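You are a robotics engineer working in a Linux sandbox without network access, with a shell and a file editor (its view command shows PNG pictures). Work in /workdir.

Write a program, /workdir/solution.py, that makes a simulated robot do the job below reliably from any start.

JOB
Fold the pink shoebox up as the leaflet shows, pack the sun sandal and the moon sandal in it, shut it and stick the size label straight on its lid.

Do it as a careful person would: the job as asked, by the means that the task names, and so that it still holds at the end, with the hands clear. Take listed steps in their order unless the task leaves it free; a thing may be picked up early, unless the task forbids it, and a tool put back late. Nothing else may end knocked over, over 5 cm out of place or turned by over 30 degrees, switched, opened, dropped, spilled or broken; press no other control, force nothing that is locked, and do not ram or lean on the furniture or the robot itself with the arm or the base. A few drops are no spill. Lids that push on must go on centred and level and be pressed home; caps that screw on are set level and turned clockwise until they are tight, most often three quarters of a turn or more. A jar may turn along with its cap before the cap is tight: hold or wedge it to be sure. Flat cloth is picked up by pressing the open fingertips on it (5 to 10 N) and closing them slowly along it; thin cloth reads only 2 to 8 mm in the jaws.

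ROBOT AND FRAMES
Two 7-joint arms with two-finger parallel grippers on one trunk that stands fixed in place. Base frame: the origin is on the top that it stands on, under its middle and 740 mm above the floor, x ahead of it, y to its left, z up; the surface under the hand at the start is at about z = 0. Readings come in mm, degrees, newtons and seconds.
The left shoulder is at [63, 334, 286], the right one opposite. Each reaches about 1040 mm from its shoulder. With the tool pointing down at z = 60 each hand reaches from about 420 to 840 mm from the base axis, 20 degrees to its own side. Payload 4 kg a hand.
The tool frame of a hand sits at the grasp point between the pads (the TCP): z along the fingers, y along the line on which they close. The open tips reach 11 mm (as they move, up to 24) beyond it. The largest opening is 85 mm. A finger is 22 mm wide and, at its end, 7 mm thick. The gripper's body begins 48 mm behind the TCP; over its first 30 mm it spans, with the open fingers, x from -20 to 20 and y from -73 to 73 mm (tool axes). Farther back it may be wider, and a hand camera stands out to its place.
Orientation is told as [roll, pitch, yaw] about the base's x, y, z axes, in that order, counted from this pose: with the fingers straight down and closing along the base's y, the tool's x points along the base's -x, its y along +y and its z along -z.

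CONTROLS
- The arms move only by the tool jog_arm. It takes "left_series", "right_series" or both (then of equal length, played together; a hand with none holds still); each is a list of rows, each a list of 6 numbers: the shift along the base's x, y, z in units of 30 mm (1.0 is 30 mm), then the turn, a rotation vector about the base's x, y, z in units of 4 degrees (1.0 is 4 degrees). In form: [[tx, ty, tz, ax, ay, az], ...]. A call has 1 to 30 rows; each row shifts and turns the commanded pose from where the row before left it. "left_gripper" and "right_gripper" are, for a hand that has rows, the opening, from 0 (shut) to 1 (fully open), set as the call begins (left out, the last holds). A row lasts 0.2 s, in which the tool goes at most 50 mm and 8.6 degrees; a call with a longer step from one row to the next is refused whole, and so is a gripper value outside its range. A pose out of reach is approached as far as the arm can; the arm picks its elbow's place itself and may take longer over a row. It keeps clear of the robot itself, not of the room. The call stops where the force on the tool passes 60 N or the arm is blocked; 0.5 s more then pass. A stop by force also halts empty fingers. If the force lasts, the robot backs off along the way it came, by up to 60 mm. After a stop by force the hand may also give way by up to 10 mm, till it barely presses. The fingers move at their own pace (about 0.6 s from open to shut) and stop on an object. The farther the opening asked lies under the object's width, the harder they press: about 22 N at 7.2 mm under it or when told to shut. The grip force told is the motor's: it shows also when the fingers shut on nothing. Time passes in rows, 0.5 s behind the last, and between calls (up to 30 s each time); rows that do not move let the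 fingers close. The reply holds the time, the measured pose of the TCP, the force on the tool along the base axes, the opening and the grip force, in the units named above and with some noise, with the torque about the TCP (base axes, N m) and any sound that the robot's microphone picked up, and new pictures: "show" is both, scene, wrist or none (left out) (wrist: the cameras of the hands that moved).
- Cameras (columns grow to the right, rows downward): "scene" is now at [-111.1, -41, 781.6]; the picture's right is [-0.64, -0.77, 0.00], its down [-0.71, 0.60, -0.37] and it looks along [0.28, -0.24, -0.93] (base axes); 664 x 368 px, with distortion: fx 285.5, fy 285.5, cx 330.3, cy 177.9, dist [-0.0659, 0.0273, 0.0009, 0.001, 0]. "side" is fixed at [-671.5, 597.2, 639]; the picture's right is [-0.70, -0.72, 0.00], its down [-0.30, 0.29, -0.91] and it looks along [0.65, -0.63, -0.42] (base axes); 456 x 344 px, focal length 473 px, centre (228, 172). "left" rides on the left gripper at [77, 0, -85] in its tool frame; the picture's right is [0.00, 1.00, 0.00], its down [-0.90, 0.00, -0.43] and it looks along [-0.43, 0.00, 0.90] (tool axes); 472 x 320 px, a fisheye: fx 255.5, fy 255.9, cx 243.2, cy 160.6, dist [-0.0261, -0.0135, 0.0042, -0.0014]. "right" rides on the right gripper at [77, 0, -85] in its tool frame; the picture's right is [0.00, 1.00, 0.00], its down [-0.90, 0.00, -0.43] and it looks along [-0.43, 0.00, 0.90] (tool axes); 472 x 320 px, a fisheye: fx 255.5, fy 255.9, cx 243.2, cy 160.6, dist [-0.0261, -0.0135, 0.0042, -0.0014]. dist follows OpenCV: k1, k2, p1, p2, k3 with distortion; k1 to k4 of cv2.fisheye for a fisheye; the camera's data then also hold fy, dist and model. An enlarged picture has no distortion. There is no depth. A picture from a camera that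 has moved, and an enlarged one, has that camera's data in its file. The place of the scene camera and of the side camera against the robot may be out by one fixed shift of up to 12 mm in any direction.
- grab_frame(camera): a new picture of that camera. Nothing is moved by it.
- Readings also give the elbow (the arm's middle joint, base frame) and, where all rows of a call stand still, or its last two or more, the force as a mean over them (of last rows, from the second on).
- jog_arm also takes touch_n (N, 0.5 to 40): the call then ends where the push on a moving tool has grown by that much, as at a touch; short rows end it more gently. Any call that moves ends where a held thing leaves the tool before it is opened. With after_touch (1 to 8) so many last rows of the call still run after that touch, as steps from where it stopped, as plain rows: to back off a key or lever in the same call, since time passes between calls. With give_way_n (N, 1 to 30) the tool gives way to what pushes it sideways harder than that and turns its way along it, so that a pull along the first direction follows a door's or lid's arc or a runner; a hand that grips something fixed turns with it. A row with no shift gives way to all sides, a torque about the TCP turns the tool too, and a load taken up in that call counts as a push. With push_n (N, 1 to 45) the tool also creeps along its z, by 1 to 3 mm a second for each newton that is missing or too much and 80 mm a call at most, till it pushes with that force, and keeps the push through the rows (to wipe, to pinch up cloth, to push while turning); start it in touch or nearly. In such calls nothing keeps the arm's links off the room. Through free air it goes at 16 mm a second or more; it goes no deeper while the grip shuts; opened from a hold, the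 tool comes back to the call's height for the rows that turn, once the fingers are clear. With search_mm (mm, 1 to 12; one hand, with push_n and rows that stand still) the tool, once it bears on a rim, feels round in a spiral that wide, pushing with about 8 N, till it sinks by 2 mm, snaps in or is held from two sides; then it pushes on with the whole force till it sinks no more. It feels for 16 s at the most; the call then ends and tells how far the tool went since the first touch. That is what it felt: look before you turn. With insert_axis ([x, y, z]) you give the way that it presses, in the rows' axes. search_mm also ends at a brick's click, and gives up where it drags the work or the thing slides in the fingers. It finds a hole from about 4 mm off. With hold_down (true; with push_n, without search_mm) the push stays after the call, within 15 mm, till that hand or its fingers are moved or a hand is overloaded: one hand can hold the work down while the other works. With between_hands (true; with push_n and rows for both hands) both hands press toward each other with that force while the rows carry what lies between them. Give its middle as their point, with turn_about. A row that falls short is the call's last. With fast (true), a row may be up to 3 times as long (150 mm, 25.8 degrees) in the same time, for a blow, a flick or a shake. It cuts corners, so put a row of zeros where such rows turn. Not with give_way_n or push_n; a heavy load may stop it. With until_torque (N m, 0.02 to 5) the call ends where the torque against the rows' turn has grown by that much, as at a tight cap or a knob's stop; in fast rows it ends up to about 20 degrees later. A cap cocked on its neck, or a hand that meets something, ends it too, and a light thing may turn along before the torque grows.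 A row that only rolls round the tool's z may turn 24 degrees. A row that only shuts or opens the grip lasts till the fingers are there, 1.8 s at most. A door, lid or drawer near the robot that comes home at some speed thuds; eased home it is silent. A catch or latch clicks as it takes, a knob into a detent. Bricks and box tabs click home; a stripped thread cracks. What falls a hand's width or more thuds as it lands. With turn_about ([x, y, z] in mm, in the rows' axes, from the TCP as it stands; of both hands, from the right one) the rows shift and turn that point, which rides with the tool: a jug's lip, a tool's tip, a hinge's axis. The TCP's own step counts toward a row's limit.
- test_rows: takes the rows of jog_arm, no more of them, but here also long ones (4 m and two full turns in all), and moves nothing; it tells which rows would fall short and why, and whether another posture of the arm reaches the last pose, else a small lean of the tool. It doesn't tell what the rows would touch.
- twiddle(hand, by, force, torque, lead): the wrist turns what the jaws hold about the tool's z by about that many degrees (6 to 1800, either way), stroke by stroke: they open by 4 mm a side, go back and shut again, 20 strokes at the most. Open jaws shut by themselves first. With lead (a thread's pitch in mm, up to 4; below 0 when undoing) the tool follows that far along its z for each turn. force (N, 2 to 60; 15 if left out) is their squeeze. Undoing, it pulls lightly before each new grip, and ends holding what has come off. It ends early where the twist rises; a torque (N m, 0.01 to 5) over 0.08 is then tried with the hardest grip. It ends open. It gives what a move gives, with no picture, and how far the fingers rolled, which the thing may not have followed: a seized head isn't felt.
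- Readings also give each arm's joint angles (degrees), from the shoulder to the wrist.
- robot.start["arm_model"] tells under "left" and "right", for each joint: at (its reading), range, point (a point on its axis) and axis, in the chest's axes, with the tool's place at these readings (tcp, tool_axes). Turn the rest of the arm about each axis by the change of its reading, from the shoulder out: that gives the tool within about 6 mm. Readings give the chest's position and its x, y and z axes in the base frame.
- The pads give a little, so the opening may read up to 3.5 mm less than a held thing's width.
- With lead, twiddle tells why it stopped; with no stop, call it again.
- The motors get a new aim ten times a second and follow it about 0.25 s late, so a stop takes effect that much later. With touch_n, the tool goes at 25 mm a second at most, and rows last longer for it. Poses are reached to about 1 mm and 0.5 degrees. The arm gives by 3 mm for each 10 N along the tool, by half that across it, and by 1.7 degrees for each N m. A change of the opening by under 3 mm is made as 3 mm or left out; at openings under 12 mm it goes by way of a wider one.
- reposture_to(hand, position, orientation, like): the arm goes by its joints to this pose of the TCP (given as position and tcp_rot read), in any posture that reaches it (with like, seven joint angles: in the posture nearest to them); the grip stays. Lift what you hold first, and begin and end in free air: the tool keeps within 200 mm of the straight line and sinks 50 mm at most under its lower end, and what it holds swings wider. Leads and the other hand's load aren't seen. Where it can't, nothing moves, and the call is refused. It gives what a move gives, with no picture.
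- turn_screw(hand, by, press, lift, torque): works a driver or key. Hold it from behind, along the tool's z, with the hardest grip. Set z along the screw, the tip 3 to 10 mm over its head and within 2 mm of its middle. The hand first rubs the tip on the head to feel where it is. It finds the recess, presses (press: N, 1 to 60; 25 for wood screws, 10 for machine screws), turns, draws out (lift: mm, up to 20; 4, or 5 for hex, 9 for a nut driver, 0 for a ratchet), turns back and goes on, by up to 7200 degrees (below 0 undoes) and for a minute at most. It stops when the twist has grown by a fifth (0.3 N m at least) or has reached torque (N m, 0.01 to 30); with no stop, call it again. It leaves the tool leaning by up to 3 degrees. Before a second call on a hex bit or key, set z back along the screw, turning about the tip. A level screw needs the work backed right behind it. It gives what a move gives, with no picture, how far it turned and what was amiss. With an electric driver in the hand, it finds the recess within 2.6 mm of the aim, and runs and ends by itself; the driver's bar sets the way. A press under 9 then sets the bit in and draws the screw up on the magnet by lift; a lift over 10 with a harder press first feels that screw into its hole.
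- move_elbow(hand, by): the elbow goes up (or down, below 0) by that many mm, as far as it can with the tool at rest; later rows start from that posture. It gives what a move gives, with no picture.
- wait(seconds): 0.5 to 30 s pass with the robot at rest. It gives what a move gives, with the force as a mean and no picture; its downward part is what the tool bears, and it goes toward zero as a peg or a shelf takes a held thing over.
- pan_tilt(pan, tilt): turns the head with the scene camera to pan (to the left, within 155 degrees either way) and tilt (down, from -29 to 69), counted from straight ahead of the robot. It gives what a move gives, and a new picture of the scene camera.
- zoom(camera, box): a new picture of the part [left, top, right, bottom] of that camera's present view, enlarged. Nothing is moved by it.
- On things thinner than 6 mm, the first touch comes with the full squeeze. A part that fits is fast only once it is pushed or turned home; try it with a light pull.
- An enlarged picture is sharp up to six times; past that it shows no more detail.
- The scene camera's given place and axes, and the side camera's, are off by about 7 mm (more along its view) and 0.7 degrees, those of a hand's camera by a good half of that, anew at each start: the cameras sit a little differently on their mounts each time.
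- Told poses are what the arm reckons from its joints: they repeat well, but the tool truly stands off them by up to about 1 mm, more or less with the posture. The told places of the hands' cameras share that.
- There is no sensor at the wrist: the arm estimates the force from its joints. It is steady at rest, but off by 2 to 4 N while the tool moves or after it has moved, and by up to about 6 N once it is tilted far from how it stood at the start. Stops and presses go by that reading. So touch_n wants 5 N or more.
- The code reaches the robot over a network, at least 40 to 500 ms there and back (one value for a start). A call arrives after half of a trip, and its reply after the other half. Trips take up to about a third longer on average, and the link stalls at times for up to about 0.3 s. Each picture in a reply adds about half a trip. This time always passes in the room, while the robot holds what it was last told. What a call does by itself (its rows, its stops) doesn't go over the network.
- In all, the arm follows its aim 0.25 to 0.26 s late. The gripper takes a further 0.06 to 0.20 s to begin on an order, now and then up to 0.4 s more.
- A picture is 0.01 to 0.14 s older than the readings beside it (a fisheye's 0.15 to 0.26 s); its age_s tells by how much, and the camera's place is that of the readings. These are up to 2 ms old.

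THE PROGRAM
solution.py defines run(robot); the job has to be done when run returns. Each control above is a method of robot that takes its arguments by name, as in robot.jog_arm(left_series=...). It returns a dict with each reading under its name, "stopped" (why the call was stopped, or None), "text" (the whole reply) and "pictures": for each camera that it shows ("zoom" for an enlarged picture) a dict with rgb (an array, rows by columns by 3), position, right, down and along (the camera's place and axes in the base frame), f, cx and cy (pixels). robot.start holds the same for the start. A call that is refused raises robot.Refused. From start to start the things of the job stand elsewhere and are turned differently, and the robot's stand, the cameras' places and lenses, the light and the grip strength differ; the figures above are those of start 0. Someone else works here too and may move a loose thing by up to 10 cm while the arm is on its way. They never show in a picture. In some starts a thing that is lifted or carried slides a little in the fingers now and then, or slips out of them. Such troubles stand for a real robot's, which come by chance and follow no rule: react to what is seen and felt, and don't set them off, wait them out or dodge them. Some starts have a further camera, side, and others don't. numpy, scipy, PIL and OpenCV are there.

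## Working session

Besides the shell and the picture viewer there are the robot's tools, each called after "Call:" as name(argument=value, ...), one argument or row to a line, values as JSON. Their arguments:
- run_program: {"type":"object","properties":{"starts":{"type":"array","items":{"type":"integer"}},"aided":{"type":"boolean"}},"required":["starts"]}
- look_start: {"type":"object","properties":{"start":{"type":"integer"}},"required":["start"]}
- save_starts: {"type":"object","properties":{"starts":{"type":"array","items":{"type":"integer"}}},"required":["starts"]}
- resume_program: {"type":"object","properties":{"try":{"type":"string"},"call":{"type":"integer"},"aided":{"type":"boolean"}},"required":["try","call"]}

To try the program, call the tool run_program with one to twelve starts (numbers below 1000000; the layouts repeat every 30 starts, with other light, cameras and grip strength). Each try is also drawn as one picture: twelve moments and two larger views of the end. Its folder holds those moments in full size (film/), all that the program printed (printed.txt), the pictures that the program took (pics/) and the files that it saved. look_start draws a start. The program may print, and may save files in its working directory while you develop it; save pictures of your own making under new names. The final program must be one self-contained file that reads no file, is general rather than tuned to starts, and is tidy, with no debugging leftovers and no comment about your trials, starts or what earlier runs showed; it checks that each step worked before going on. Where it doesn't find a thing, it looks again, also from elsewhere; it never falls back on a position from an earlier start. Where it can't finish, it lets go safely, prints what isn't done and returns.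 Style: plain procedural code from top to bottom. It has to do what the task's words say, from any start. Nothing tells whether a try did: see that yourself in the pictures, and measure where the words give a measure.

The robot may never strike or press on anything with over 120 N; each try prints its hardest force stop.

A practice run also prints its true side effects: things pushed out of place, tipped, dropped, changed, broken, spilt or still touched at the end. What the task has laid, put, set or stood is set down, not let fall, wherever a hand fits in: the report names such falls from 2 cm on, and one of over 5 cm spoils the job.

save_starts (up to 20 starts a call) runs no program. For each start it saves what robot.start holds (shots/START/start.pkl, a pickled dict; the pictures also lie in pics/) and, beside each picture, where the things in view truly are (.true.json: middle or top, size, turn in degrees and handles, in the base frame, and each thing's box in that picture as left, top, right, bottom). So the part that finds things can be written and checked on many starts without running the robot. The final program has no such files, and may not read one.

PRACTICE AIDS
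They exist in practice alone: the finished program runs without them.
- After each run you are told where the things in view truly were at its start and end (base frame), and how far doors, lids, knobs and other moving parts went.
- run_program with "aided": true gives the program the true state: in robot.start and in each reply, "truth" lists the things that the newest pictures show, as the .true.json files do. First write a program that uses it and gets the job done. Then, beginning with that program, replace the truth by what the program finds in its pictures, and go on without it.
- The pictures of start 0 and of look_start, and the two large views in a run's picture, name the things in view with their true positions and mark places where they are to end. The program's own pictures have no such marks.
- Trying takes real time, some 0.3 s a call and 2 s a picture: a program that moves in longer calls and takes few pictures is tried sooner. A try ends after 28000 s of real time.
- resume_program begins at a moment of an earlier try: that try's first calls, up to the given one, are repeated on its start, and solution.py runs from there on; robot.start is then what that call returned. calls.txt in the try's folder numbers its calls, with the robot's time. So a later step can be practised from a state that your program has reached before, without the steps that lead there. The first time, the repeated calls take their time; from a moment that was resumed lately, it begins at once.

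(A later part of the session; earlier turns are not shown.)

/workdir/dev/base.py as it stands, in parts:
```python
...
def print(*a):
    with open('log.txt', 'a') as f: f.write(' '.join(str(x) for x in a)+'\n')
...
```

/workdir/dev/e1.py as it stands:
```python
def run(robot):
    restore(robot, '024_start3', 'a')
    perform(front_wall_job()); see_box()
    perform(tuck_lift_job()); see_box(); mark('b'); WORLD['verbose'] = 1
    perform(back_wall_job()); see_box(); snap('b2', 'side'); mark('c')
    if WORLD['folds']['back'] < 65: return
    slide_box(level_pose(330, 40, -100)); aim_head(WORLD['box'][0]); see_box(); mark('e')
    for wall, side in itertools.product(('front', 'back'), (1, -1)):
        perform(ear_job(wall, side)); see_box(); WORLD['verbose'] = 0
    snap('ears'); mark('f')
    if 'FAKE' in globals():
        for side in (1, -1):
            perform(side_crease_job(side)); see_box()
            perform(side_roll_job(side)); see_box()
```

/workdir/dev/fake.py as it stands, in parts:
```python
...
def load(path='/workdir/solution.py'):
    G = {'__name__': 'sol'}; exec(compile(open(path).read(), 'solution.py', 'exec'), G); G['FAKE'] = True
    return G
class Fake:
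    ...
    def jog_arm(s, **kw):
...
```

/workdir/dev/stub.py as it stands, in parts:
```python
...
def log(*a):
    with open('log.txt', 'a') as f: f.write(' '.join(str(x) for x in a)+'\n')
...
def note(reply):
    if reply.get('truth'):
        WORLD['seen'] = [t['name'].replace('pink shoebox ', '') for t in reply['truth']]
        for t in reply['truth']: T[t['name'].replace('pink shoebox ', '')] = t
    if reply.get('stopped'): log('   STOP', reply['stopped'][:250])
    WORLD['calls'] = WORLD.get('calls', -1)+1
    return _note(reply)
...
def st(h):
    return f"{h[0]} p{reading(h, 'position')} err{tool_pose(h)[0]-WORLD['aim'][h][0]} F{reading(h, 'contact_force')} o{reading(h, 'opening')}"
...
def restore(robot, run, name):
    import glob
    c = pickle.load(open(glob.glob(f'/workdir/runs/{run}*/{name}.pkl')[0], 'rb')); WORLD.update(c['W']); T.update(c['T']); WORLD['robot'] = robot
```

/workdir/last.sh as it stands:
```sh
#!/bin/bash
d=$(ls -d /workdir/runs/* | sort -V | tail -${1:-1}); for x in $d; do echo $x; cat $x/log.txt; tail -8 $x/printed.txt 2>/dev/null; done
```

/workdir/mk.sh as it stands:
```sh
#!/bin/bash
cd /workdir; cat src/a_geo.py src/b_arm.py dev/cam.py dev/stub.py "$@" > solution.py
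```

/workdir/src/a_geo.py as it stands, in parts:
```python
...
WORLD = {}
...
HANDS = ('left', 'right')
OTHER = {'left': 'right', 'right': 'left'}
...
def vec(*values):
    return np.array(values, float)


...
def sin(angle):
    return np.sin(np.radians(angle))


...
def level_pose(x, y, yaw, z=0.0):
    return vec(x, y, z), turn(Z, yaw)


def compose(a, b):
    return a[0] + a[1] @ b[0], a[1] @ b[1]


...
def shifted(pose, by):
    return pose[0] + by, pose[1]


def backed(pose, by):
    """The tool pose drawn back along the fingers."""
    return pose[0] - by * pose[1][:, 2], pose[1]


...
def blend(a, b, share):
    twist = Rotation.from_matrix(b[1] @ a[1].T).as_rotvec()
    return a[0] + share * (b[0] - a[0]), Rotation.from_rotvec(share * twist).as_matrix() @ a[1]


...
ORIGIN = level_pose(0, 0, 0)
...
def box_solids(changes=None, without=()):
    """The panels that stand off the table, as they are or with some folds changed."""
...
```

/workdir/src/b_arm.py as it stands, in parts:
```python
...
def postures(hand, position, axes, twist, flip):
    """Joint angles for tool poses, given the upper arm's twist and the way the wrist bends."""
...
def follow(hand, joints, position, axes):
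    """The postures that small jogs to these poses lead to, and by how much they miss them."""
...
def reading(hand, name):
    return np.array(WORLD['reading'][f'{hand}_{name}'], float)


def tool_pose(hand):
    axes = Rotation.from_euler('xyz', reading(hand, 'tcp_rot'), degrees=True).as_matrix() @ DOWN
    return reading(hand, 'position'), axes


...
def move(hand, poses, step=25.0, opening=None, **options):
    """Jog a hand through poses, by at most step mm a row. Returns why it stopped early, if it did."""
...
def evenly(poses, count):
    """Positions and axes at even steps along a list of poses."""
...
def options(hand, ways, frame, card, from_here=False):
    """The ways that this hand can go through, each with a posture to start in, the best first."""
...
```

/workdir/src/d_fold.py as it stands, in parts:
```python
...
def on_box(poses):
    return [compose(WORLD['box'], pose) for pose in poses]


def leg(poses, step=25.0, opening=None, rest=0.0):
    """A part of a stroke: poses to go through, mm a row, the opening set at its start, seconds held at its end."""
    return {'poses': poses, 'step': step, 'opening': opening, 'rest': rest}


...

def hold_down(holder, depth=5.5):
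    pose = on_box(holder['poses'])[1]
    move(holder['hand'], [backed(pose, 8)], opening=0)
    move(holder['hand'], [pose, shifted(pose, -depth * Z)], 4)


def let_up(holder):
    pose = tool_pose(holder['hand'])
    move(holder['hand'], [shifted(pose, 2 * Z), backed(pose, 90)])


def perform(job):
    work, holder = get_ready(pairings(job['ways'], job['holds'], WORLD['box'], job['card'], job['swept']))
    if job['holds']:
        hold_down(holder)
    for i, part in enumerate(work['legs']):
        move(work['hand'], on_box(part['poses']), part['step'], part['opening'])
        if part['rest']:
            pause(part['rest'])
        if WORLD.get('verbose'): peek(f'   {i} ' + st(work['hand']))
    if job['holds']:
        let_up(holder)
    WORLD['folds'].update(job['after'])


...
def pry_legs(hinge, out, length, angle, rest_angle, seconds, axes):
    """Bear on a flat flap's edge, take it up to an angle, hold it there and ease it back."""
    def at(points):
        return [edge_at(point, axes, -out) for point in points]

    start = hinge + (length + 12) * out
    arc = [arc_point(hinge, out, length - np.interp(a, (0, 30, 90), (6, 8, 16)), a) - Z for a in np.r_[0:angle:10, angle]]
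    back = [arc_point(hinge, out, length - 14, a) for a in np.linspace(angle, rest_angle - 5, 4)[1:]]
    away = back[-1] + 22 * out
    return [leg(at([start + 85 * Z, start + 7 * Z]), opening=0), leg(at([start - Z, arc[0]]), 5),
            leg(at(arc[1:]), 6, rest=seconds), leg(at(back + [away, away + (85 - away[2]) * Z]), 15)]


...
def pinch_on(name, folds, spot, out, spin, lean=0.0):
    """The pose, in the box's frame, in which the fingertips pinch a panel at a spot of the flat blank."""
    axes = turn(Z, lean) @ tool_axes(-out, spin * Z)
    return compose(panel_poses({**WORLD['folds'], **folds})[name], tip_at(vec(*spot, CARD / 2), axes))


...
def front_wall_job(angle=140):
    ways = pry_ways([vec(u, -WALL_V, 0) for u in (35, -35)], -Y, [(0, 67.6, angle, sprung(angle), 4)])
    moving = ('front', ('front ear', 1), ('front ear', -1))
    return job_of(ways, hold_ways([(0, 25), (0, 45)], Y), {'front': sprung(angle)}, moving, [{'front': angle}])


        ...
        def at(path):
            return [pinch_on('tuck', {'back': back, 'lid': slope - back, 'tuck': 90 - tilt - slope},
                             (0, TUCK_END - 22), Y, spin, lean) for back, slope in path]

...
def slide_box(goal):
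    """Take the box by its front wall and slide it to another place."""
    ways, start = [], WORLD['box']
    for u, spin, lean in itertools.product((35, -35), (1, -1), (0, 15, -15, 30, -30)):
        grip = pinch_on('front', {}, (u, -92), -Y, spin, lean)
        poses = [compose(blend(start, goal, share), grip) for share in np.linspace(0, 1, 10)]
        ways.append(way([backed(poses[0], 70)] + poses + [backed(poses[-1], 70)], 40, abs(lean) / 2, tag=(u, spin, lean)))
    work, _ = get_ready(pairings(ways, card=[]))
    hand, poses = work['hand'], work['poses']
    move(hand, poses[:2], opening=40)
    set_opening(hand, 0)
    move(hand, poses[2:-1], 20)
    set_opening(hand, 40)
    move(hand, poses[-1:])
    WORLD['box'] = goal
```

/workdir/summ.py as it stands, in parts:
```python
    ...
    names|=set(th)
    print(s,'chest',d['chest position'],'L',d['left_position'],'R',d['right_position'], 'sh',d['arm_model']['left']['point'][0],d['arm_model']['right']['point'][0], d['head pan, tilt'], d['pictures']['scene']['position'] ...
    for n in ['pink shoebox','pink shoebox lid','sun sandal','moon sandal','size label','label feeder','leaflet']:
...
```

```bash
cd /workdir && python3 - <<'EOF'
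import re
s=open('src/d_fold.py').read()
s=s.replace("""    for u, spin, lean in itertools.product((35, -35), (1, -1), (0, 15, -15, 30, -30)):
        grip = pinch_on('front', {}, (u, -92), -Y, spin, lean)
        poses = [compose(blend(start, goal, share), grip) for share in np.linspace(0, 1, 10)]""","""    for u, spin, lean, bow in itertools.product((35, -35), (1, -1), (0, 15, -15, 30, -30), (0, 40)):
        grip = pinch_on('front', {}, (u, -92), -Y, spin, lean)
        poses = [shifted(compose(blend(start, goal, share), grip), bow*sin(180*share)*X) for share in np.linspace(0, 1, 10)]""")
open('src/d_fold.py','w').write(s)
EOF
./mk.sh dev/truth.py src/d_fold.py dev/e1.py; time python3 dev/fake.py runs/024_start3/a.pkl 2>&1 | grep -v '^see' | tail -22
```

```text
  ready 8 [('right', 3, 97, (-1, 0, 0), [54, 39, 0, 85, 0, 57, -44]), ('left', 24, 14, ((0, -20), 90, -20), [-40, 21, 0, 131, -26, 42, -39])] dq 0.0 real 3
  ready 6 [('left', 15, 67, (-35, 1, 0), [-51, 19, -30, 127, 6, 38, 6]), ('right', 5, 0, None, [40, 20, 0, 70, 0, 90, -50])] dq 0.0 real 3
  ready 21 [('right', 3, 37, (1, 0), [61, 17, 0, 127, 9, 35, 12]), ('left', 9, 42, ((-125, 0), 300, 0), [53, 23, 30, 123, -19, 38, -30])] dq 0.0 real 4
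  ready 4 [('left', 9, 37, (-1, 0), [39, 10, 0, 137, 6, 28, 56]), ('right', 14, 26, ((125, 0), 30, 0), [45, 22, 0, 120, 0, 37, 65])] dq 0.0 real 5
  ready 17 [('right', 24, 12, (-1, 0), [31, 30, 0, 103, -7, 54, 53]), ('left', 10, 34, ((-125, 0), 180, 20), [4, 22, 0, 127, -34, 37, 124])] dq 0.0 real 6
  ready 13 [('left', 25, 12, (1, 0), [25, 32, 0, 99, -3, 57, 76]), ('right', 13, 28, ((125, 0), 180, 0), [45, 22, 0, 120, 0, 37, -145])] dq 0.0 real 7
Traceback (most recent call last):
  File "/workdir/dev/fake.py", line 48, in <module>
    r = Fake(G, sys.argv[1]); G['run'](r); print('sim time', r.t, 'calls', r.n)
                              ~~~~~~~~^^^
  File "solution.py", line 919, in run
    perform(side_crease_job(side)); see_box()
    ~~~~~~~^^^^^^^^^^^^^^^^^^^^^^^
  File "solution.py", line 741, in perform
    work, holder = get_ready(pairings(job['ways'], job['holds'], WORLD['box'], job['card'], job['swept']))
                   ~~~~~~~~~^^^^^^^^^^^^^^^^^^^^^^^^^^^^^^^^^^^^^^^^^^^^^^^^^^^^^^^^^^^^^^^^^^^^^^^^^^^^^^
  File "solution.py", line 619, in get_ready
    w, h = _get_ready(found)
           ~~~~~~~~~~^^^^^^^
  File "solution.py", line 554, in get_ready
    raise RuntimeError('the hands find no way to the work')
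RuntimeError: the hands find no way to the work
real	0m7.312s
user	0m9.252s
sys	0m1.013s
```

```bash
cd /workdir && sed -i 's/level_pose(330, 40, -100)/level_pose(335, 120, -88)/' dev/e1.py; ./mk.sh dev/truth.py src/d_fold.py dev/e1.py; time python3 dev/fake.py runs/024_start3/a.pkl 2>&1 | grep -v '^see' | tail -12 | cut -c1-220
```

```text
  File "solution.py", line 913, in run
    slide_box(level_pose(335, 120, -88)); aim_head(WORLD['box'][0]); see_box(); mark('e')
    ~~~~~~~~~^^^^^^^^^^^^^^^^^^^^^^^^^^^
  File "solution.py", line 897, in slide_box
    work, _ = get_ready(pairings(ways, card=[]))
              ~~~~~~~~~^^^^^^^^^^^^^^^^^^^^^^^^^
  File "solution.py", line 619, in get_ready
    w, h = _get_ready(found)
           ~~~~~~~~~~^^^^^^^
  File "solution.py", line 554, in get_ready
    raise RuntimeError('the hands find no way to the work')
RuntimeError: the hands find no way to the work
real	0m3.061s
user	0m4.049s
sys	0m0.373s
```

```bash
cd /workdir && cat >> dev/stub.py <<'EOF'
_pairings = pairings
def pairings(ways, helps=None, frame=ORIGIN, card=None, help_card=None):
    f = _pairings(ways, helps, frame, card, help_card)
    if not f and not WORLD.get('quiet'):
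        card = box_solids() if card is None else card
        for h in HANDS:
            for nm, ws, cd in (('work', ways, card), ('help', helps, card if help_card is None else help_card)):
                if ws:
                    a, b = len(options(h, ws, frame, cd)), len(options(h, ws, frame, []))
                    keep, WORLD['solids'] = WORLD['solids'], {}
                    log('   NONE', h, nm, 'all', a, 'nocard', b, 'nothing', len(options(h, ws, frame, []))); WORLD['solids'] = keep
    elif not WORLD.get('quiet'): WORLD['nfound'] = len(f)
    return f
EOF
./mk.sh dev/truth.py src/d_fold.py dev/e1.py; python3 dev/fake.py runs/024_start3/a.pkl 2>&1 | grep -E 'NONE|ready' | cut -c1-220
```

```text
  ready 43 [('left', 9, 55, (1, 0), [-11, 23, 30, 126, -19, 36, -45]), ('right', 12, 39, ((0, 25), 270, -40), [52, 46, 0, 94, 108, -30, 110])] dq 0.0 real 1
  ready 18 [('right', 7, 55, (1, 0), [49, 36, 0, 96, 0, 49, -128]), ('left', 10, 37, ((0, 150), 90, -40), [-32, 32, 0, 138, -58, 45, -14])] dq 0.0 real 2
  ready 8 [('right', 3, 97, (-1, 0, 0), [54, 39, 0, 85, 0, 57, -44]), ('left', 24, 14, ((0, -20), 90, -20), [-40, 21, 0, 131, -26, 42, -39])] dq 0.0 real 3
   NONE left work all 0 nocard 0 nothing 0
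   NONE right work all 0 nocard 0 nothing 0
    work, _ = get_ready(pairings(ways, card=[]))
  File "solution.py", line 619, in get_ready
    w, h = _get_ready(found)
  File "solution.py", line 554, in get_ready
```

```bash
cd /workdir && sed -i 's/(0, 15, -15, 30, -30), (0, 40))/(0, 15, -15, 30, -30), (65,))/' src/d_fold.py; ./mk.sh dev/truth.py src/d_fold.py dev/e1.py; python3 dev/fake.py runs/024_start3/a.pkl 2>&1 | grep -E 'NONE|ready|sim|!!!' | cut -c1-220
```

```text
  ready 43 [('left', 9, 55, (1, 0), [-11, 23, 30, 126, -19, 36, -45]), ('right', 12, 39, ((0, 25), 270, -40), [52, 46, 0, 94, 108, -30, 110])] dq 0.0 real 1
  ready 18 [('right', 7, 55, (1, 0), [49, 36, 0, 96, 0, 49, -128]), ('left', 10, 37, ((0, 150), 90, -40), [-32, 32, 0, 138, -58, 45, -14])] dq 0.0 real 2
  ready 8 [('right', 3, 97, (-1, 0, 0), [54, 39, 0, 85, 0, 57, -44]), ('left', 24, 14, ((0, -20), 90, -20), [-40, 21, 0, 131, -26, 42, -39])] dq 0.0 real 3
   NONE left work all 0 nocard 0 nothing 0
   NONE right work all 0 nocard 0 nothing 0
    r = Fake(G, sys.argv[1]); G['run'](r); print('sim time', r.t, 'calls', r.n)
    work, _ = get_ready(pairings(ways, card=[]))
  File "solution.py", line 619, in get_ready
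    w, h = _get_ready(found)
  File "solution.py", line 554, in get_ready
```

```bash
cd /workdir && cat > /tmp/t.py <<'EOF'
import sys; sys.path.insert(0,'dev')
from fake import *
G=load(); globals().update(G); G['log']=print
r=Fake(G,'runs/024_start3/a.pkl'); restore(r,'024_start3','a'); WORLD['folds']['front']=84
start=WORLD['box']; goal=level_pose(335,120,-88)
grip = pinch_on('front', {}, (-35, -92), -Y, 1, 0)
poses = [shifted(compose(blend(start, goal, share), grip), 65*sin(180*share)*X) for share in np.linspace(0, 1, 10)]
for p in [backed(poses[0],70)]+poses: print(p[0], postures('left',p[0],p[1],0,1))
P,A=evenly([backed(poses[0],70)]+poses,25)
q=postures('left',P[:1],A[:1],0,1)
for i in range(25):
    q,m=follow('left',q,P[i:i+1],A[i:i+1]); print(q[0],m) if i%3==0 else 0
EOF
python3 /tmp/t.py
```

```text
[339.2 437.3 126.3] [-27.   16.8   0.  127.2  -9.3  38.1  24. ]
[340.5 430.1  56.7] [-25.7  27.5   0.  131.9 -15.1  22.8  29.3]
[353.2 406.2  56.7] [-20.7  27.3   0.  132.4 -16.8  21.2  17. ]
[362.8 380.5  56.7] [-15.4  27.1   0.  133.1 -17.9  19.3   3.7]
[367.5 352.9  56.7] [ -9.6  26.7   0.  134.2 -18.3  17.1 -10.6]
[365.7 323.4  56.7] [ -3.2  26.1   0.  135.9 -17.6  14.5 -26.6]
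[356.7 292.2  56.7] [  4.1  25.4   0.  137.9 -14.8  11.8 -45.5]
[340.9 259.4  56.7] [ 12.7  24.7   0.  140.2  -8.    9.4 -69.7]
[319.4 225.   56.7] [  22.8   24.1    0.   141.9    5.     8.  -101.6]
[294.3 189.4  56.7] [  34.1   23.9    0.   142.6   18.6    8.6 -135.3]
[267.9 152.7  56.7] [  45.5   24.3    0.   141.5   23.6   11.1 -160.5]
[-27.   16.8  -0.  127.2  -9.3  38.1  24. ] [0.]
[-26.1  27.5  -1.9 132.1 -13.2  22.2  24.2] [0.8]
[-16.4  27.2   1.2 132.9 -19.2  20.1  10.3] [0.3]
[ -5.7  26.7   4.8 134.3 -25.1  17.8  -4.2] [0.3]
[  6.1  26.    8.5 136.7 -31.1  15.  -18.7] [0.5]
[ 19.4  25.4  12.8 139.5 -37.2  12.5 -33.4] [0.6]
[ 34.9  25.2  18.2 141.7 -42.9  11.1 -48.9] [0.6]
[ 53.1  25.9  25.9 142.6 -47.3  11.9 -66. ] [0.6]
[ 72.5  28.2  35.6 141.5 -49.3  15.8 -85.2] [0.6]
```

```bash
cd /workdir && sed -i "s/grip = pinch_on('front', {}, (u, -92)/grip = pinch_on('front', {'front': 90}, (u, -92)/" src/d_fold.py; ./mk.sh dev/truth.py src/d_fold.py dev/e1.py; python3 dev/fake.py runs/024_start3/a.pkl 2>&1 | grep -E 'NONE|ready|sim|!!!' | cut -c1-220
```

```text
  ready 43 [('left', 9, 55, (1, 0), [-11, 23, 30, 126, -19, 36, -45]), ('right', 12, 39, ((0, 25), 270, -40), [52, 46, 0, 94, 108, -30, 110])] dq 0.0 real 1
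  ready 18 [('right', 7, 55, (1, 0), [49, 36, 0, 96, 0, 49, -128]), ('left', 10, 37, ((0, 150), 90, -40), [-32, 32, 0, 138, -58, 45, -14])] dq 0.0 real 2
  ready 8 [('right', 3, 97, (-1, 0, 0), [54, 39, 0, 85, 0, 57, -44]), ('left', 24, 14, ((0, -20), 90, -20), [-40, 21, 0, 131, -26, 42, -39])] dq 0.0 real 3
  ready 4 [('left', 7, 89, (-35, 1, 0), [-43, 17, -30, 129, 14, 37, -8]), ('right', 5, 0, None, [40, 20, 0, 70, 0, 90, -50])] dq 0.0 real 3
  ready 23 [('right', 3, 37, (1, 0), [62, 23, 0, 116, 8, 39, 25]), ('left', 13, 38, ((-125, 0), 60, 0), [66, 28, 65, 132, -39, 43, -125])] dq 0.0 real 4
   NONE left work all 0 nocard 0 nothing 0
   NONE left help all 477 nocard 831 nothing 837
   NONE right work all 29 nocard 29 nothing 29
   NONE right help all 491 nocard 843 nothing 843
    r = Fake(G, sys.argv[1]); G['run'](r); print('sim time', r.t, 'calls', r.n)
    work, holder = get_ready(pairings(job['ways'], job['holds'], WORLD['box'], job['card'], job['swept']))
  File "solution.py", line 619, in get_ready
    w, h = _get_ready(found)
  File "solution.py", line 554, in get_ready
```

```bash
cd /workdir && sed -i 's/level_pose(335, 120, -88)/level_pose(345, 50, -90)/' dev/e1.py; sed -i "s/^    restore(robot, '024_start3', 'a')/    restore(robot, '024_start3', 'a'); WORLD['solids']['shirt'] = prism(level_pose(195, -254, 0), [(115*cos(a), 115*sin(a)) for a in range(0, 360, 30)], 0, 45)/" dev/e1.py; ./mk.sh dev/truth.py src/d_fold.py dev/e1.py; python3 dev/fake.py runs/024_start3/a.pkl 2>&1 | grep -E 'NONE|  ready|sim t|!!!' | cut -c1-220 | tail -9
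```

```text
  ready 6 [('left', 27, 12, (1, 0), [21, 30, 0, 103, -4, 55, 71]), ('right', 10, 48, ((125, 0), 180, -20), [44, 24, 30, 130, -56, 38, -59])] dq 0.0 real 6
  ready 26 [('right', 30, 11, (1, 0), [48, 22, 30, 127, -19, 35, -94]), ('left', 24, 18, ((-40, 0), 0, -20), [42, 23, 30, 130, -56, 38, -57])] dq 0.0 real 8
  ready 6 [('right', 12, 41, (1, 0, 40), [46, 43, 65, 135, -78, 82, 74]), ('left', 10, 48, ((-125, 0), 0, -20), [26, 22, 30, 133, -51, 41, -44])] dq 0.0 real 9
  ready 17 [('left', 9, 36, (1, 0), [54, 30, 65, 132, -42, 43, -49]), ('right', 32, 12, ((40, 0), 180, -20), [57, 27, 30, 123, -57, 37, -73])] dq 0.0 real 9
   NONE left work all 49 nocard 63 nothing 63
   NONE left help all 131 nocard 419 nothing 419
   NONE right work all 10 nocard 10 nothing 10
   NONE right help all 121 nocard 419 nothing 419
    r = Fake(G, sys.argv[1]); G['run'](r); print('sim time', r.t, 'calls', r.n)
```

Call:
resume_program(
  try="024_start3",
  call=57,
  aided=true,
)

```text
start 3: the program crashed; ended at 153 s after 20 calls; force stops 1, the hardest at 60 N; side effects: none; picture: runs/026_start3/film.png
truly, at the start (base frame, mm): pink shoebox middle [306.0, 490.0, 1.0], turned 173.0 degrees; sun sandal middle [332.0, 55.0, 14.0], turned -19.0 degrees; pink shoebox inside top [305.0, 486.0, 2.0], turned 173.0 degrees; moon sandal middle [38.0, 145.0, 14.0], turned -13.0 degrees; size label middle [299.0, 723.0, 75.0], turned 101.0 degrees; label feeder middle [263.0, 716.0, 38.0], turned 101.0 degrees; pink shoebox right front ear middle [206.0, 596.0, 1.0], turned to -0.0 degrees (shut 90.0, open 0.0); pink shoebox right wall top middle [148.0, 510.0, 1.0], turned to 0.0 degrees (shut 90.0, open 0.0); pink shoebox right outer wall middle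 [185.0, 506.0, 1.0], turned to -0.0 degrees (shut 90.0, open 0.0); pink shoebox right inner wall middle [113.0, 515.0, 1.0], turned to 0.0 degrees (shut 90.0, open 0.0); pink shoebox front wall middle [318.0, 583.0, 1.0], turned to 0.0 degrees (shut 90.0, open 0.0); pink shoebox tuck flap middle [271.0, 216.0, 1.0], turned to -0.0 degrees (shut 90.0, open 0.0); pink shoebox left lid wing middle [387.0, 290.0, 1.0], turned to 0.0 degrees (shut 90.0, open 0.0); pink shoebox right back ear middle [182.0, 413.0, 1.0], turned to 0.0 degrees (shut 90.0, open 0.0); pink shoebox lid middle [282.0, 304.0, 1.0], turned to 0.0 degrees (shut 90.0, open 0.0); pink shoebox left front ear middle [430.0, 567.0, 1.0], turned to -0.0 degrees (shut 90.0, open 0.0)
truly, at the end (base frame, mm): pink shoebox middle [320.0, 354.0, 1.0], turned -171.0 degrees; sun sandal middle [380.0, -400.0, 14.0], turned 90.0 degrees; pink shoebox inside top [320.0, 350.0, 2.0], turned -171.0 degrees; size label middle [299.0, 723.0, 75.0], turned 101.0 degrees; pink shoebox back wall middle [335.0, 261.0, 1.0], turned to 0.0 degrees (shut 90.0, open 0.0); pink shoebox front wall middle [305.0, 446.0, 1.0], turned to 0.0 degrees (shut 90.0, open 0.0); pink shoebox lid middle [350.0, 169.0, 1.0], turned to -0.0 degrees (shut 90.0, open 0.0); pink shoebox left front ear middle [416.0, 463.0, 1.0], turned to 0.3 degrees (shut 90.0, open 0.0); pink shoebox left back ear middle [446.0, 281.0, 1.0], turned to 0.6 degrees (shut 90.0, open 0.0); pink shoebox right back ear middle [223.0, 244.0, 1.0], turned to 0.6 degrees (shut 90.0, open 0.0); pink shoebox left lid wing middle [454.0, 185.0, 1.0], turned to 0.8 degrees (shut 90.0, open 0.0); pink shoebox right lid wing middle [246.0, 151.0, 1.0], turned to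 0.8 degrees (shut 90.0, open 0.0); pink shoebox left outer wall middle [441.0, 373.0, 1.0], turned to 0.1 degrees (shut 90.0, open 0.0); pink shoebox right front ear middle [194.0, 427.0, 1.0], turned to 0.3 degrees (shut 90.0, open 0.0); pink shoebox right outer wall middle [199.0, 334.0, 1.0], turned to 0.0 degrees (shut 90.0, open 0.0); pink shoebox left wall top middle [477.0, 379.0, 1.0], turned to -0.1 degrees (shut 90.0, open 0.0)
truly, parts that move: pink shoebox right front ear turns from 90 (shut) to 0 (open) degrees: -0 at the start, -0 to 0.3 on the way, 0.3 at the end; pink shoebox right wall top turns from 90 (shut) to 0 (open) degrees: 0 at the start, 0 to 0 on the way, 0 at the end; pink shoebox right outer wall turns from 90 (shut) to 0 (open) degrees: -0 at the start, -0 to 0.1 on the way, 0 at the end; pink shoebox right inner wall turns from 90 (shut) to 0 (open) degrees: 0 at the start, 0 to 0 on the way, 0 at the end; pink shoebox front wall turns from 90 (shut) to 0 (open) degrees: 0 at the start, 0 to 0.1 on the way, 0 at the end; pink shoebox tuck flap turns from 90 (shut) to 0 (open) degrees: -0 at the start, -0 to 0.2 on the way, 0 at the end; pink shoebox left lid wing turns from 90 (shut) to 0 (open) degrees: 0 at the start, 0 to 0.9 on the way, 0.8 at the end; pink shoebox right back ear turns from 90 (shut) to 0 (open) degrees: 0 at the start, 0 to 1.3 on the way, 0.6 at the end
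Traceback (most recent call last):
  File "solution.py", line 923, in run
    perform(tuck_lift_job()); see_box(); mark('b'); WORLD['verbose'] = 1
    ~~~~~~~^^^^^^^^^^^^^^^^^
  File "solution.py", line 754, in perform
    work, holder = get_ready(pairings(job['ways'], job['holds'], WORLD['box'], job['card'], job['swept']))
                   ~~~~~~~~~^^^^^^^^^^^^^^^^^^^^^^^^^^^^^^^^^^^^^^^^^^^^^^^^^^^^^^^^^^^^^^^^^^^^^^^^^^^^^^
  File "solution.py", line 619, in get_ready
    w, h = _get_ready(found)
           ~~~~~~~~~~^^^^^^^
  File "solution.py", line 554, in get_ready
    raise RuntimeError('the hands find no way to the work')
RuntimeError: the hands find no way to the work
```

```bash
cd /workdir; ./last.sh | grep -v '  ready' | cut -c1-200
```

```text
/workdir/runs/026_start3
see #69 t149 box[320.0, 354.0, 1.0] y-171.0 t0 
    work, holder = get_ready(pairings(job['ways'], job['holds'], WORLD['box'], job['card'], job['swept']))
                   ~~~~~~~~~^^^^^^^^^^^^^^^^^^^^^^^^^^^^^^^^^^^^^^^^^^^^^^^^^^^^^^^^^^^^^^^^^^^^^^^^^^^^^^
  File "solution.py", line 619, in get_ready
    w, h = _get_ready(found)
           ~~~~~~~~~~^^^^^^^
  File "solution.py", line 554, in get_ready
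    raise RuntimeError('the hands find no way to the work')
RuntimeError: the hands find no way to the work
```

```bash
cd /workdir && cat runs/026_start3/log.txt | cut -c1-260; tail -22 runs/026_start3/calls.txt | cut -c1-200; ls runs/026_start3/film
```

```text
  ready 43 [('left', 9, 55, (1, 0), [-11, 23, 30, 126, -19, 36, -45]), ('right', 12, 39, ((0, 25), 270, -40), [52, 46, 0, 94, 108, -30, 110])] dq 2.0 real 52
see #69 t149 box[320.0, 354.0, 1.0] y-171.0 t0 
48 101.8 s jog_arm
49 103.7 s jog_arm
50 104.9 s jog_arm
51 105.1 s grab_frame
52 110.4 s reposture_to
53 111.4 s jog_arm
54 112.9 s jog_arm
55 114.8 s jog_arm
56 116.0 s jog_arm
57 116.1 s grab_frame
58 119.9 s reposture_to
59 123.5 s reposture_to
60 127.1 s reposture_to
61 128.5 s jog_arm
62 130.2 s jog_arm
63 131.8 s jog_arm
64 133.7 s jog_arm
65 139.9 s jog_arm
66 144.6 s wait
67 147.5 s jog_arm
68 149.1 s jog_arm
69 149.3 s grab_frame
00_73s.png
01_79s.png
02_84s.png
03_96s.png
04_102s.png
05_110s.png
06_116s.png
07_123s.png
08_130s.png
09_147s.png
10_149s.png
11_153s.png
```

View /workdir/runs/026_start3/film.png

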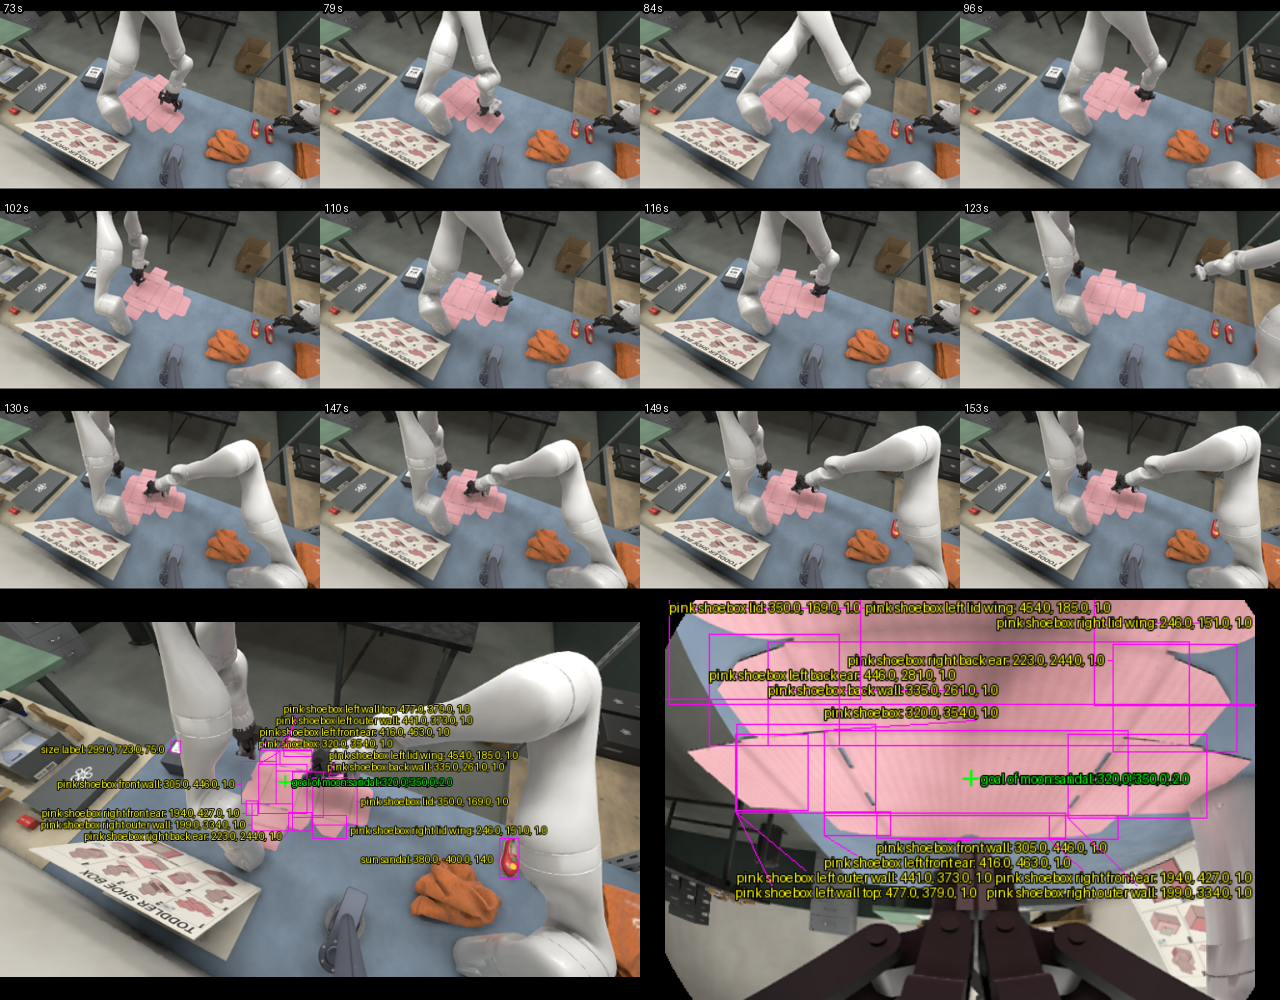

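```bash
cd /workdir && cat >> dev/stub.py <<'EOF'
_reposture = reposture
def reposture(hand, a, b):
    try: _reposture(hand, a, b)
    except WORLD['robot'].Refused as e:
        log('   REFUSED', hand, a.round(), b.round(), str(e)[:300]); raise
EOF
python3 - <<'EOF'
s=open('src/d_fold.py').read()
s=s.replace("""def leg(poses, step=25.0, opening=None, rest=0.0):""","""def leg(poses, step=25.0, opening=None, rest=0.0, bear=None):""")
s=s.replace("'rest': rest}","'rest': rest, 'bear': bear}")
s=s.replace("""def perform(job):""","""def bear_on(hand, toward, idle):
    \"\"\"Push on until the fingers bear firmly on the card's edge. Returns how much farther that took them.\"\"\"
    extra = np.zeros(3)
    while np.linalg.norm(extra) < 9:
        lack = 11 - (idle - reading(hand, 'contact_force')) @ toward
        log('   lack', round(lack, 1), st(hand), st(OTHER[hand]))
        if lack < 1:
            break
        step = min(4.0, 0.7 * lack + 0.5) * toward
        move(hand, [shifted(WORLD['aim'][hand], step)], 5)
        extra += step
    return extra


def perform(job):""")
s=s.replace("""    for i, part in enumerate(work['legs']):
        move(work['hand'], on_box(part['poses']), part['step'], part['opening'])
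""","""    hand, extra = work['hand'], np.zeros(3)
    for i, part in enumerate(work['legs']):
        idle = reading(hand, 'contact_force')
        poses = [shifted(pose, extra * np.clip(2 - k / 4, 0, 1)) for k, pose in enumerate(on_box(part['poses']))]
        move(hand, poses, part['step'], part['opening'])
        extra = np.zeros(3) if part['bear'] is None else bear_on(hand, WORLD['box'][1] @ part['bear'], idle)
""")
s=s.replace("leg(at([start - Z, arc[0]]), 5),","leg(at([start - Z, arc[0]]), 5, bear=-out),")
open('src/d_fold.py','w').write(s)
s=open('dev/e1.py').read()
s=s.replace("def run(robot):","def run(robot):\n    try: main(robot)\n    except Exception: log(traceback.format_exc()[-500:])\ndef main(robot):")
open('dev/e1.py','w').write(s)
EOF
cat > last.sh <<'EOF'
#!/bin/bash
d=$(ls -d /workdir/runs/* | sort -V | tail -${1:-1}); for x in $d; do echo $x; cut -c1-${2:-210} $x/log.txt; tail -4 $x/printed.txt 2>/dev/null; done; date
EOF
./mk.sh dev/truth.py src/d_fold.py dev/e1.py; python3 dev/fake.py runs/024_start3/a.pkl 2>&1 | tail -3 | cut -c1-200
```

```text
RuntimeError: the hands find no way to the work

sim time 367.17260791881824 calls 166
```

Call:
resume_program(
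  try="024_start3",
  call=57,
  aided=true,
)

```text
start 3: the program ran to its end; ended at 156 s after 24 calls; force stops 0; side effects: none; picture: runs/027_start3/film.png
truly, at the start (base frame, mm): pink shoebox middle [306.0, 490.0, 1.0], turned 173.0 degrees; sun sandal middle [332.0, 55.0, 14.0], turned -19.0 degrees; pink shoebox inside top [305.0, 486.0, 2.0], turned 173.0 degrees; moon sandal middle [38.0, 145.0, 14.0], turned -13.0 degrees; size label middle [299.0, 723.0, 75.0], turned 101.0 degrees; label feeder middle [263.0, 716.0, 38.0], turned 101.0 degrees; pink shoebox right front ear middle [206.0, 596.0, 1.0], turned to -0.0 degrees (shut 90.0, open 0.0); pink shoebox right wall top middle [148.0, 510.0, 1.0], turned to 0.0 degrees (shut 90.0, open 0.0); pink shoebox right outer wall middle [185.0, 506.0, 1.0], turned to -0.0 degrees (shut 90.0, open 0.0); pink shoebox right inner wall middle [113.0, 515.0, 1.0], turned to 0.0 degrees (shut 90.0, open 0.0); pink shoebox front wall middle [318.0, 583.0, 1.0], turned to 0.0 degrees (shut 90.0, open 0.0); pink shoebox tuck flap middle [271.0, 216.0, 1.0], turned to -0.0 degrees (shut 90.0, open 0.0); pink shoebox left lid wing middle [387.0, 290.0, 1.0], turned to 0.0 degrees (shut 90.0, open 0.0); pink shoebox right back ear middle [182.0, 413.0, 1.0], turned to 0.0 degrees (shut 90.0, open 0.0); pink shoebox lid middle [282.0, 304.0, 1.0], turned to 0.0 degrees (shut 90.0, open 0.0); pink shoebox left front ear middle [430.0, 567.0, 1.0], turned to -0.0 degrees (shut 90.0, open 0.0)
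truly, at the end (base frame, mm): pink shoebox middle [320.0, 343.0, 1.0], turned -172.0 degrees; sun sandal middle [380.0, -400.0, 14.0], turned 90.0 degrees; pink shoebox inside top [321.0, 339.0, 2.0], turned -172.0 degrees; moon sandal middle [380.0, -481.0, 14.0], turned -90.0 degrees; size label middle [299.0, 723.0, 75.0], turned 101.0 degrees; pink shoebox back wall middle [334.0, 250.0, 1.0], turned to 0.0 degrees (shut 90.0, open 0.0); pink shoebox front wall middle [307.0, 435.0, 1.0], turned to 0.0 degrees (shut 90.0, open 0.0); pink shoebox left front ear middle [418.0, 450.0, 1.0], turned to 0.3 degrees (shut 90.0, open 0.0); pink shoebox lid middle [347.0, 158.0, 1.0], turned to -0.0 degrees (shut 90.0, open 0.0); pink shoebox left back ear middle [445.0, 267.0, 1.0], turned to 0.6 degrees (shut 90.0, open 0.0); pink shoebox right back ear middle [222.0, 235.0, 1.0], turned to 0.6 degrees (shut 90.0, open 0.0); pink shoebox left outer wall middle [441.0, 360.0, 1.0], turned to 0.1 degrees (shut 90.0, open 0.0); pink shoebox left lid wing middle [452.0, 172.0, 1.0], turned to 0.7 degrees (shut 90.0, open 0.0); pink shoebox right outer wall middle [199.0, 325.0, 1.0], turned to 0.0 degrees (shut 90.0, open 0.0); pink shoebox right lid wing middle [242.0, 141.0, 1.0], turned to 0.8 degrees (shut 90.0, open 0.0); pink shoebox right front ear middle [195.0, 418.0, 1.0], turned to 0.3 degrees (shut 90.0, open 0.0)
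truly, parts that move: pink shoebox right front ear turns from 90 (shut) to 0 (open) degrees: -0 at the start, -0 to 0.3 on the way, 0.3 at the end; pink shoebox right wall top turns from 90 (shut) to 0 (open) degrees: 0 at the start, 0 to 0 on the way, 0 at the end; pink shoebox right outer wall turns from 90 (shut) to 0 (open) degrees: -0 at the start, -0 to -0 on the way, 0 at the end; pink shoebox right inner wall turns from 90 (shut) to 0 (open) degrees: 0 at the start, 0 to 0 on the way, 0 at the end; pink shoebox front wall turns from 90 (shut) to 0 (open) degrees: 0 at the start, 0 to 0 on the way, 0 at the end; pink shoebox tuck flap turns from 90 (shut) to 0 (open) degrees: -0 at the start, -0 to -0 on the way, 0 at the end; pink shoebox left lid wing turns from 90 (shut) to 0 (open) degrees: 0 at the start, 0 to 0.8 on the way, 0.7 at the end; pink shoebox right back ear turns from 90 (shut) to 0 (open) degrees: 0 at the start, 0 to 0.7 on the way, 0.6 at the end
```

```bash
cd /workdir && ./last.sh 1 330
```

```text
/workdir/runs/027_start3
  ready 43 [('left', 9, 55, (1, 0), [-11, 23, 30, 126, -19, 36, -45]), ('right', 12, 39, ((0, 25), 270, -40), [52, 46, 0, 94, 108, -30, 110])] dq 1.0 real 8
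   lack 3.8 l p[329.1 499.   24.3] err[0.6 3.3 1.1] F[-0.6  5.4  1.1] o0.0 r p[326.2 319.7  27.1] err[0.9 0.6 5.4] F[ 0.1 -2.5  2.4] o0.0
   lack 2.3 l p[329.8 496.8  24.1] err[0.8 4.2 0.9] F[-0.3  7.   2.6] o0.0 r p[326.3 319.2  27. ] err[1.  0.1 5.3] F[ 1.3 -3.2  2.4] o0.0
   lack 3.3 l p[330.5 494.3  23.9] err[1.1 3.7 0.7] F[-0.6  5.9  1.9] o0.0 r p[326.2 318.9  27.1] err[ 0.9 -0.2  5.4] F[ 0.5 -3.7  2.6] o0.0
   lack 2.7 l p[331.  490.8  23.9] err[1.1 3.  0.7] F[-0.6  6.5  1. ] o0.0 r p[326.4 319.1  27.3] err[ 1.1 -0.   5.6] F[ 3.  -6.   1.8] o0.0
see #73 t153 box[320.0, 343.0, 1.0] y-172.0 t0 
   REFUSED left [ -1.  20.  32. 130. -20.  35. -52.] [-29.  32.  -0. 138. -59.  44. -13.] it found no way there; nothing moved
   REFUSED left [ -1.  20.  32. 130. -20.  35. -52.] [-29.  32.  -0. 138. -59.  44. -13.] it found no way there; nothing moved
   REFUSED left [ -1.  20.  32. 130. -20.  35. -52.] [-29.  32.  -0. 138. -59.  44. -13.] it found no way there; nothing moved
   REFUSED left [ -1.  20.  32. 130. -20.  35. -52.] [-29.  32.  -0. 138. -59.  44. -13.] it found no way there; nothing moved
   REFUSED left [ -1.  20.  32. 130. -20.  35. -52.] [-29.  32.  -0. 138. -59.  44. -13.] it found no way there; nothing moved
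   REFUSED left [ -1.  20.  32. 130. -20.  35. -52.] [-29.  32.  -0. 138. -59.  44. -13.] it found no way there; nothing moved
   REFUSED left [ -1.  20.  32. 130. -20.  35. -52.] [-29.  32.  -0. 138. -59.  44. -13.] it found no way there; nothing moved
   REFUSED left [ -1.  20.  32. 130. -20.  35. -52.] [-29.  32.  -0. 138. -59.  44. -13.] it found no way there; nothing moved
ion.py", line 773, in perform
    work, holder = get_ready(pairings(job['ways'], job['holds'], WORLD['box'], job['card'], job['swept']))
                   ~~~~~~~~~^^^^^^^^^^^^^^^^^^^^^^^^^^^^^^^^^^^^^^^^^^^^^^^^^^^^^^^^^^^^^^^^^^^^^^^^^^^^^^
  File "solution.py", line 619, in get_ready
    w, h = _get_ready(found)
           ~~~~~~~~~~^^^^^^^
  File "solution.py", line 554, in get_ready
    raise RuntimeError('the hands find no way to the work')
RuntimeError: the hands find no way to the work

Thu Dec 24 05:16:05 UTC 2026
```

```bash
cd /workdir && python3 - <<'EOF'
s=open('src/d_fold.py').read()
s=s.replace("""def hold_down(holder, depth=5.5):
    pose = on_box(holder['poses'])[1]
    move(holder['hand'], [backed(pose, 8)], opening=0)
    move(holder['hand'], [pose, shifted(pose, -depth * Z)], 4)
""","""def hold_down(holder, force=18):
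    hand, pose = holder['hand'], on_box(holder['poses'])[1]
    move(hand, [shifted(pose, 3 * Z)], opening=0)
    log('   idle', st(hand))
    r = note(WORLD['robot'].jog_arm(**{f'{hand}_series': [[0] * 6] * 8}, push_n=force, hold_down=True, insert_axis=[0, 0, -1]))
    log('   held', st(hand), r['text'][:150] if WORLD['calls'] < 80 else '')
    WORLD['aim'][hand] = tool_pose(hand)
""")
s=s.replace("""    move(holder['hand'], [shifted(pose, 2 * Z), backed(pose, 90)])
""","""    move(holder['hand'], [shifted(pose, 12 * Z), backed(pose, 90)])
    log('   let', st(holder['hand']))
""")
open('src/d_fold.py','w').write(s)
s=open('dev/e1.py').read()
s=s.replace("    perform(front_wall_job())","""    for q in ([0,20,0,130,0,35,0],[0,20,0,136,0,35,0],[0,20,0,140,0,35,0],[0,20,0,143,0,35,0],[-29,32,0,130,-59,44,-13],[-29,32,0,134,-59,44,-13],[-29,32,0,138,-59,44,-13]):
        try: reposture('left', reading('left', 'joint angles'), vec(*q)); log('ok', q, reading('left', 'joint angles'))
        except robot.Refused: pass
    perform(front_wall_job())""")
open('dev/e1.py','w').write(s)
import pickle
d=pickle.load(open('shots/3/start.pkl','rb')); print([j['range'] for j in d['arm_model']['left']['joints']] if 'joints' in d['arm_model']['left'] else d['arm_model']['left'].keys())
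EOF
./mk.sh dev/truth.py src/d_fold.py dev/e1.py; python3 dev/fake.py runs/024_start3/a.pkl 2>&1 | tail -3 | cut -c1-200
```

```text
dict_keys(['at', 'range', 'point', 'axis', 'slides', 'tcp', 'tool_axes'])
RuntimeError: the hands find no way to the work

sim time 387.9382395141758 calls 173
```

Call:
resume_program(
  try="024_start3",
  call=57,
  aided=true,
)

```text
start 3: the program ran to its end; ended at 170 s after 28 calls; force stops 0; side effects: none; picture: runs/028_start3/film.png
truly, at the start (base frame, mm): pink shoebox middle [306.0, 490.0, 1.0], turned 173.0 degrees; sun sandal middle [332.0, 55.0, 14.0], turned -19.0 degrees; pink shoebox inside top [305.0, 486.0, 2.0], turned 173.0 degrees; moon sandal middle [38.0, 145.0, 14.0], turned -13.0 degrees; size label middle [299.0, 723.0, 75.0], turned 101.0 degrees; label feeder middle [263.0, 716.0, 38.0], turned 101.0 degrees; pink shoebox right front ear middle [206.0, 596.0, 1.0], turned to -0.0 degrees (shut 90.0, open 0.0); pink shoebox right wall top middle [148.0, 510.0, 1.0], turned to 0.0 degrees (shut 90.0, open 0.0); pink shoebox right outer wall middle [185.0, 506.0, 1.0], turned to -0.0 degrees (shut 90.0, open 0.0); pink shoebox right inner wall middle [113.0, 515.0, 1.0], turned to 0.0 degrees (shut 90.0, open 0.0); pink shoebox front wall middle [318.0, 583.0, 1.0], turned to 0.0 degrees (shut 90.0, open 0.0); pink shoebox tuck flap middle [271.0, 216.0, 1.0], turned to -0.0 degrees (shut 90.0, open 0.0); pink shoebox left lid wing middle [387.0, 290.0, 1.0], turned to 0.0 degrees (shut 90.0, open 0.0); pink shoebox right back ear middle [182.0, 413.0, 1.0], turned to 0.0 degrees (shut 90.0, open 0.0); pink shoebox lid middle [282.0, 304.0, 1.0], turned to 0.0 degrees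 (shut 90.0, open 0.0); pink shoebox left front ear middle [430.0, 567.0, 1.0], turned to -0.0 degrees (shut 90.0, open 0.0)
truly, at the end (base frame, mm): pink shoebox middle [320.0, 357.0, 1.0], turned -171.0 degrees; sun sandal middle [380.0, -400.0, 14.0], turned 90.0 degrees; pink shoebox inside top [320.0, 353.0, 2.0], turned -171.0 degrees; moon sandal middle [380.0, -481.0, 14.0], turned -90.0 degrees; size label middle [299.0, 723.0, 75.0], turned 101.0 degrees; pink shoebox back wall middle [335.0, 264.0, 1.0], turned to 0.0 degrees (shut 90.0, open 0.0); pink shoebox lid middle [350.0, 173.0, 1.0], turned to -0.0 degrees (shut 90.0, open 0.0); pink shoebox left back ear middle [446.0, 284.0, 1.0], turned to 0.6 degrees (shut 90.0, open 0.0); pink shoebox left front ear middle [421.0, 440.0, 33.0], turned to -0.8 degrees (shut 90.0, open 0.0); pink shoebox right back ear middle [223.0, 248.0, 1.0], turned to 0.7 degrees (shut 90.0, open 0.0); pink shoebox front wall middle [309.0, 422.0, 34.0], turned to 80.9 degrees (shut 90.0, open 0.0); pink shoebox left lid wing middle [454.0, 188.0, 1.0], turned to 0.8 degrees (shut 90.0, open 0.0); pink shoebox right lid wing middle [245.0, 155.0, 1.0], turned to 0.8 degrees (shut 90.0, open 0.0); pink shoebox left outer wall middle [441.0, 377.0, 1.0], turned to 0.1 degrees (shut 90.0, open 0.0); pink shoebox right outer wall middle [199.0, 338.0, 1.0], turned to 0.0 degrees (shut 90.0, open 0.0); pink shoebox left wall top middle [477.0, 383.0, 1.0], turned to -0.1 degrees (shut 90.0, open 0.0)
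truly, parts that move: pink shoebox right front ear turns from 90 (shut) to 0 (open) degrees: -0 at the start, -6.4 to 0.3 on the way, -0.8 at the end; pink shoebox right wall top turns from 90 (shut) to 0 (open) degrees: 0 at the start, 0 to 0 on the way, 0 at the end; pink shoebox right outer wall turns from 90 (shut) to 0 (open) degrees: -0 at the start, -0 to -0 on the way, 0 at the end; pink shoebox right inner wall turns from 90 (shut) to 0 (open) degrees: 0 at the start, 0 to 0 on the way, 0 at the end; pink shoebox front wall turns from 90 (shut) to 0 (open) degrees: 0 at the start, 0 to 141.2 on the way, 80.9 at the end; pink shoebox tuck flap turns from 90 (shut) to 0 (open) degrees: -0 at the start, -0 to -0 on the way, 0 at the end; pink shoebox left lid wing turns from 90 (shut) to 0 (open) degrees: 0 at the start, 0 to 0.8 on the way, 0.8 at the end; pink shoebox right back ear turns from 90 (shut) to 0 (open) degrees: 0 at the start, 0 to 0.7 on the way, 0.7 at the end
```

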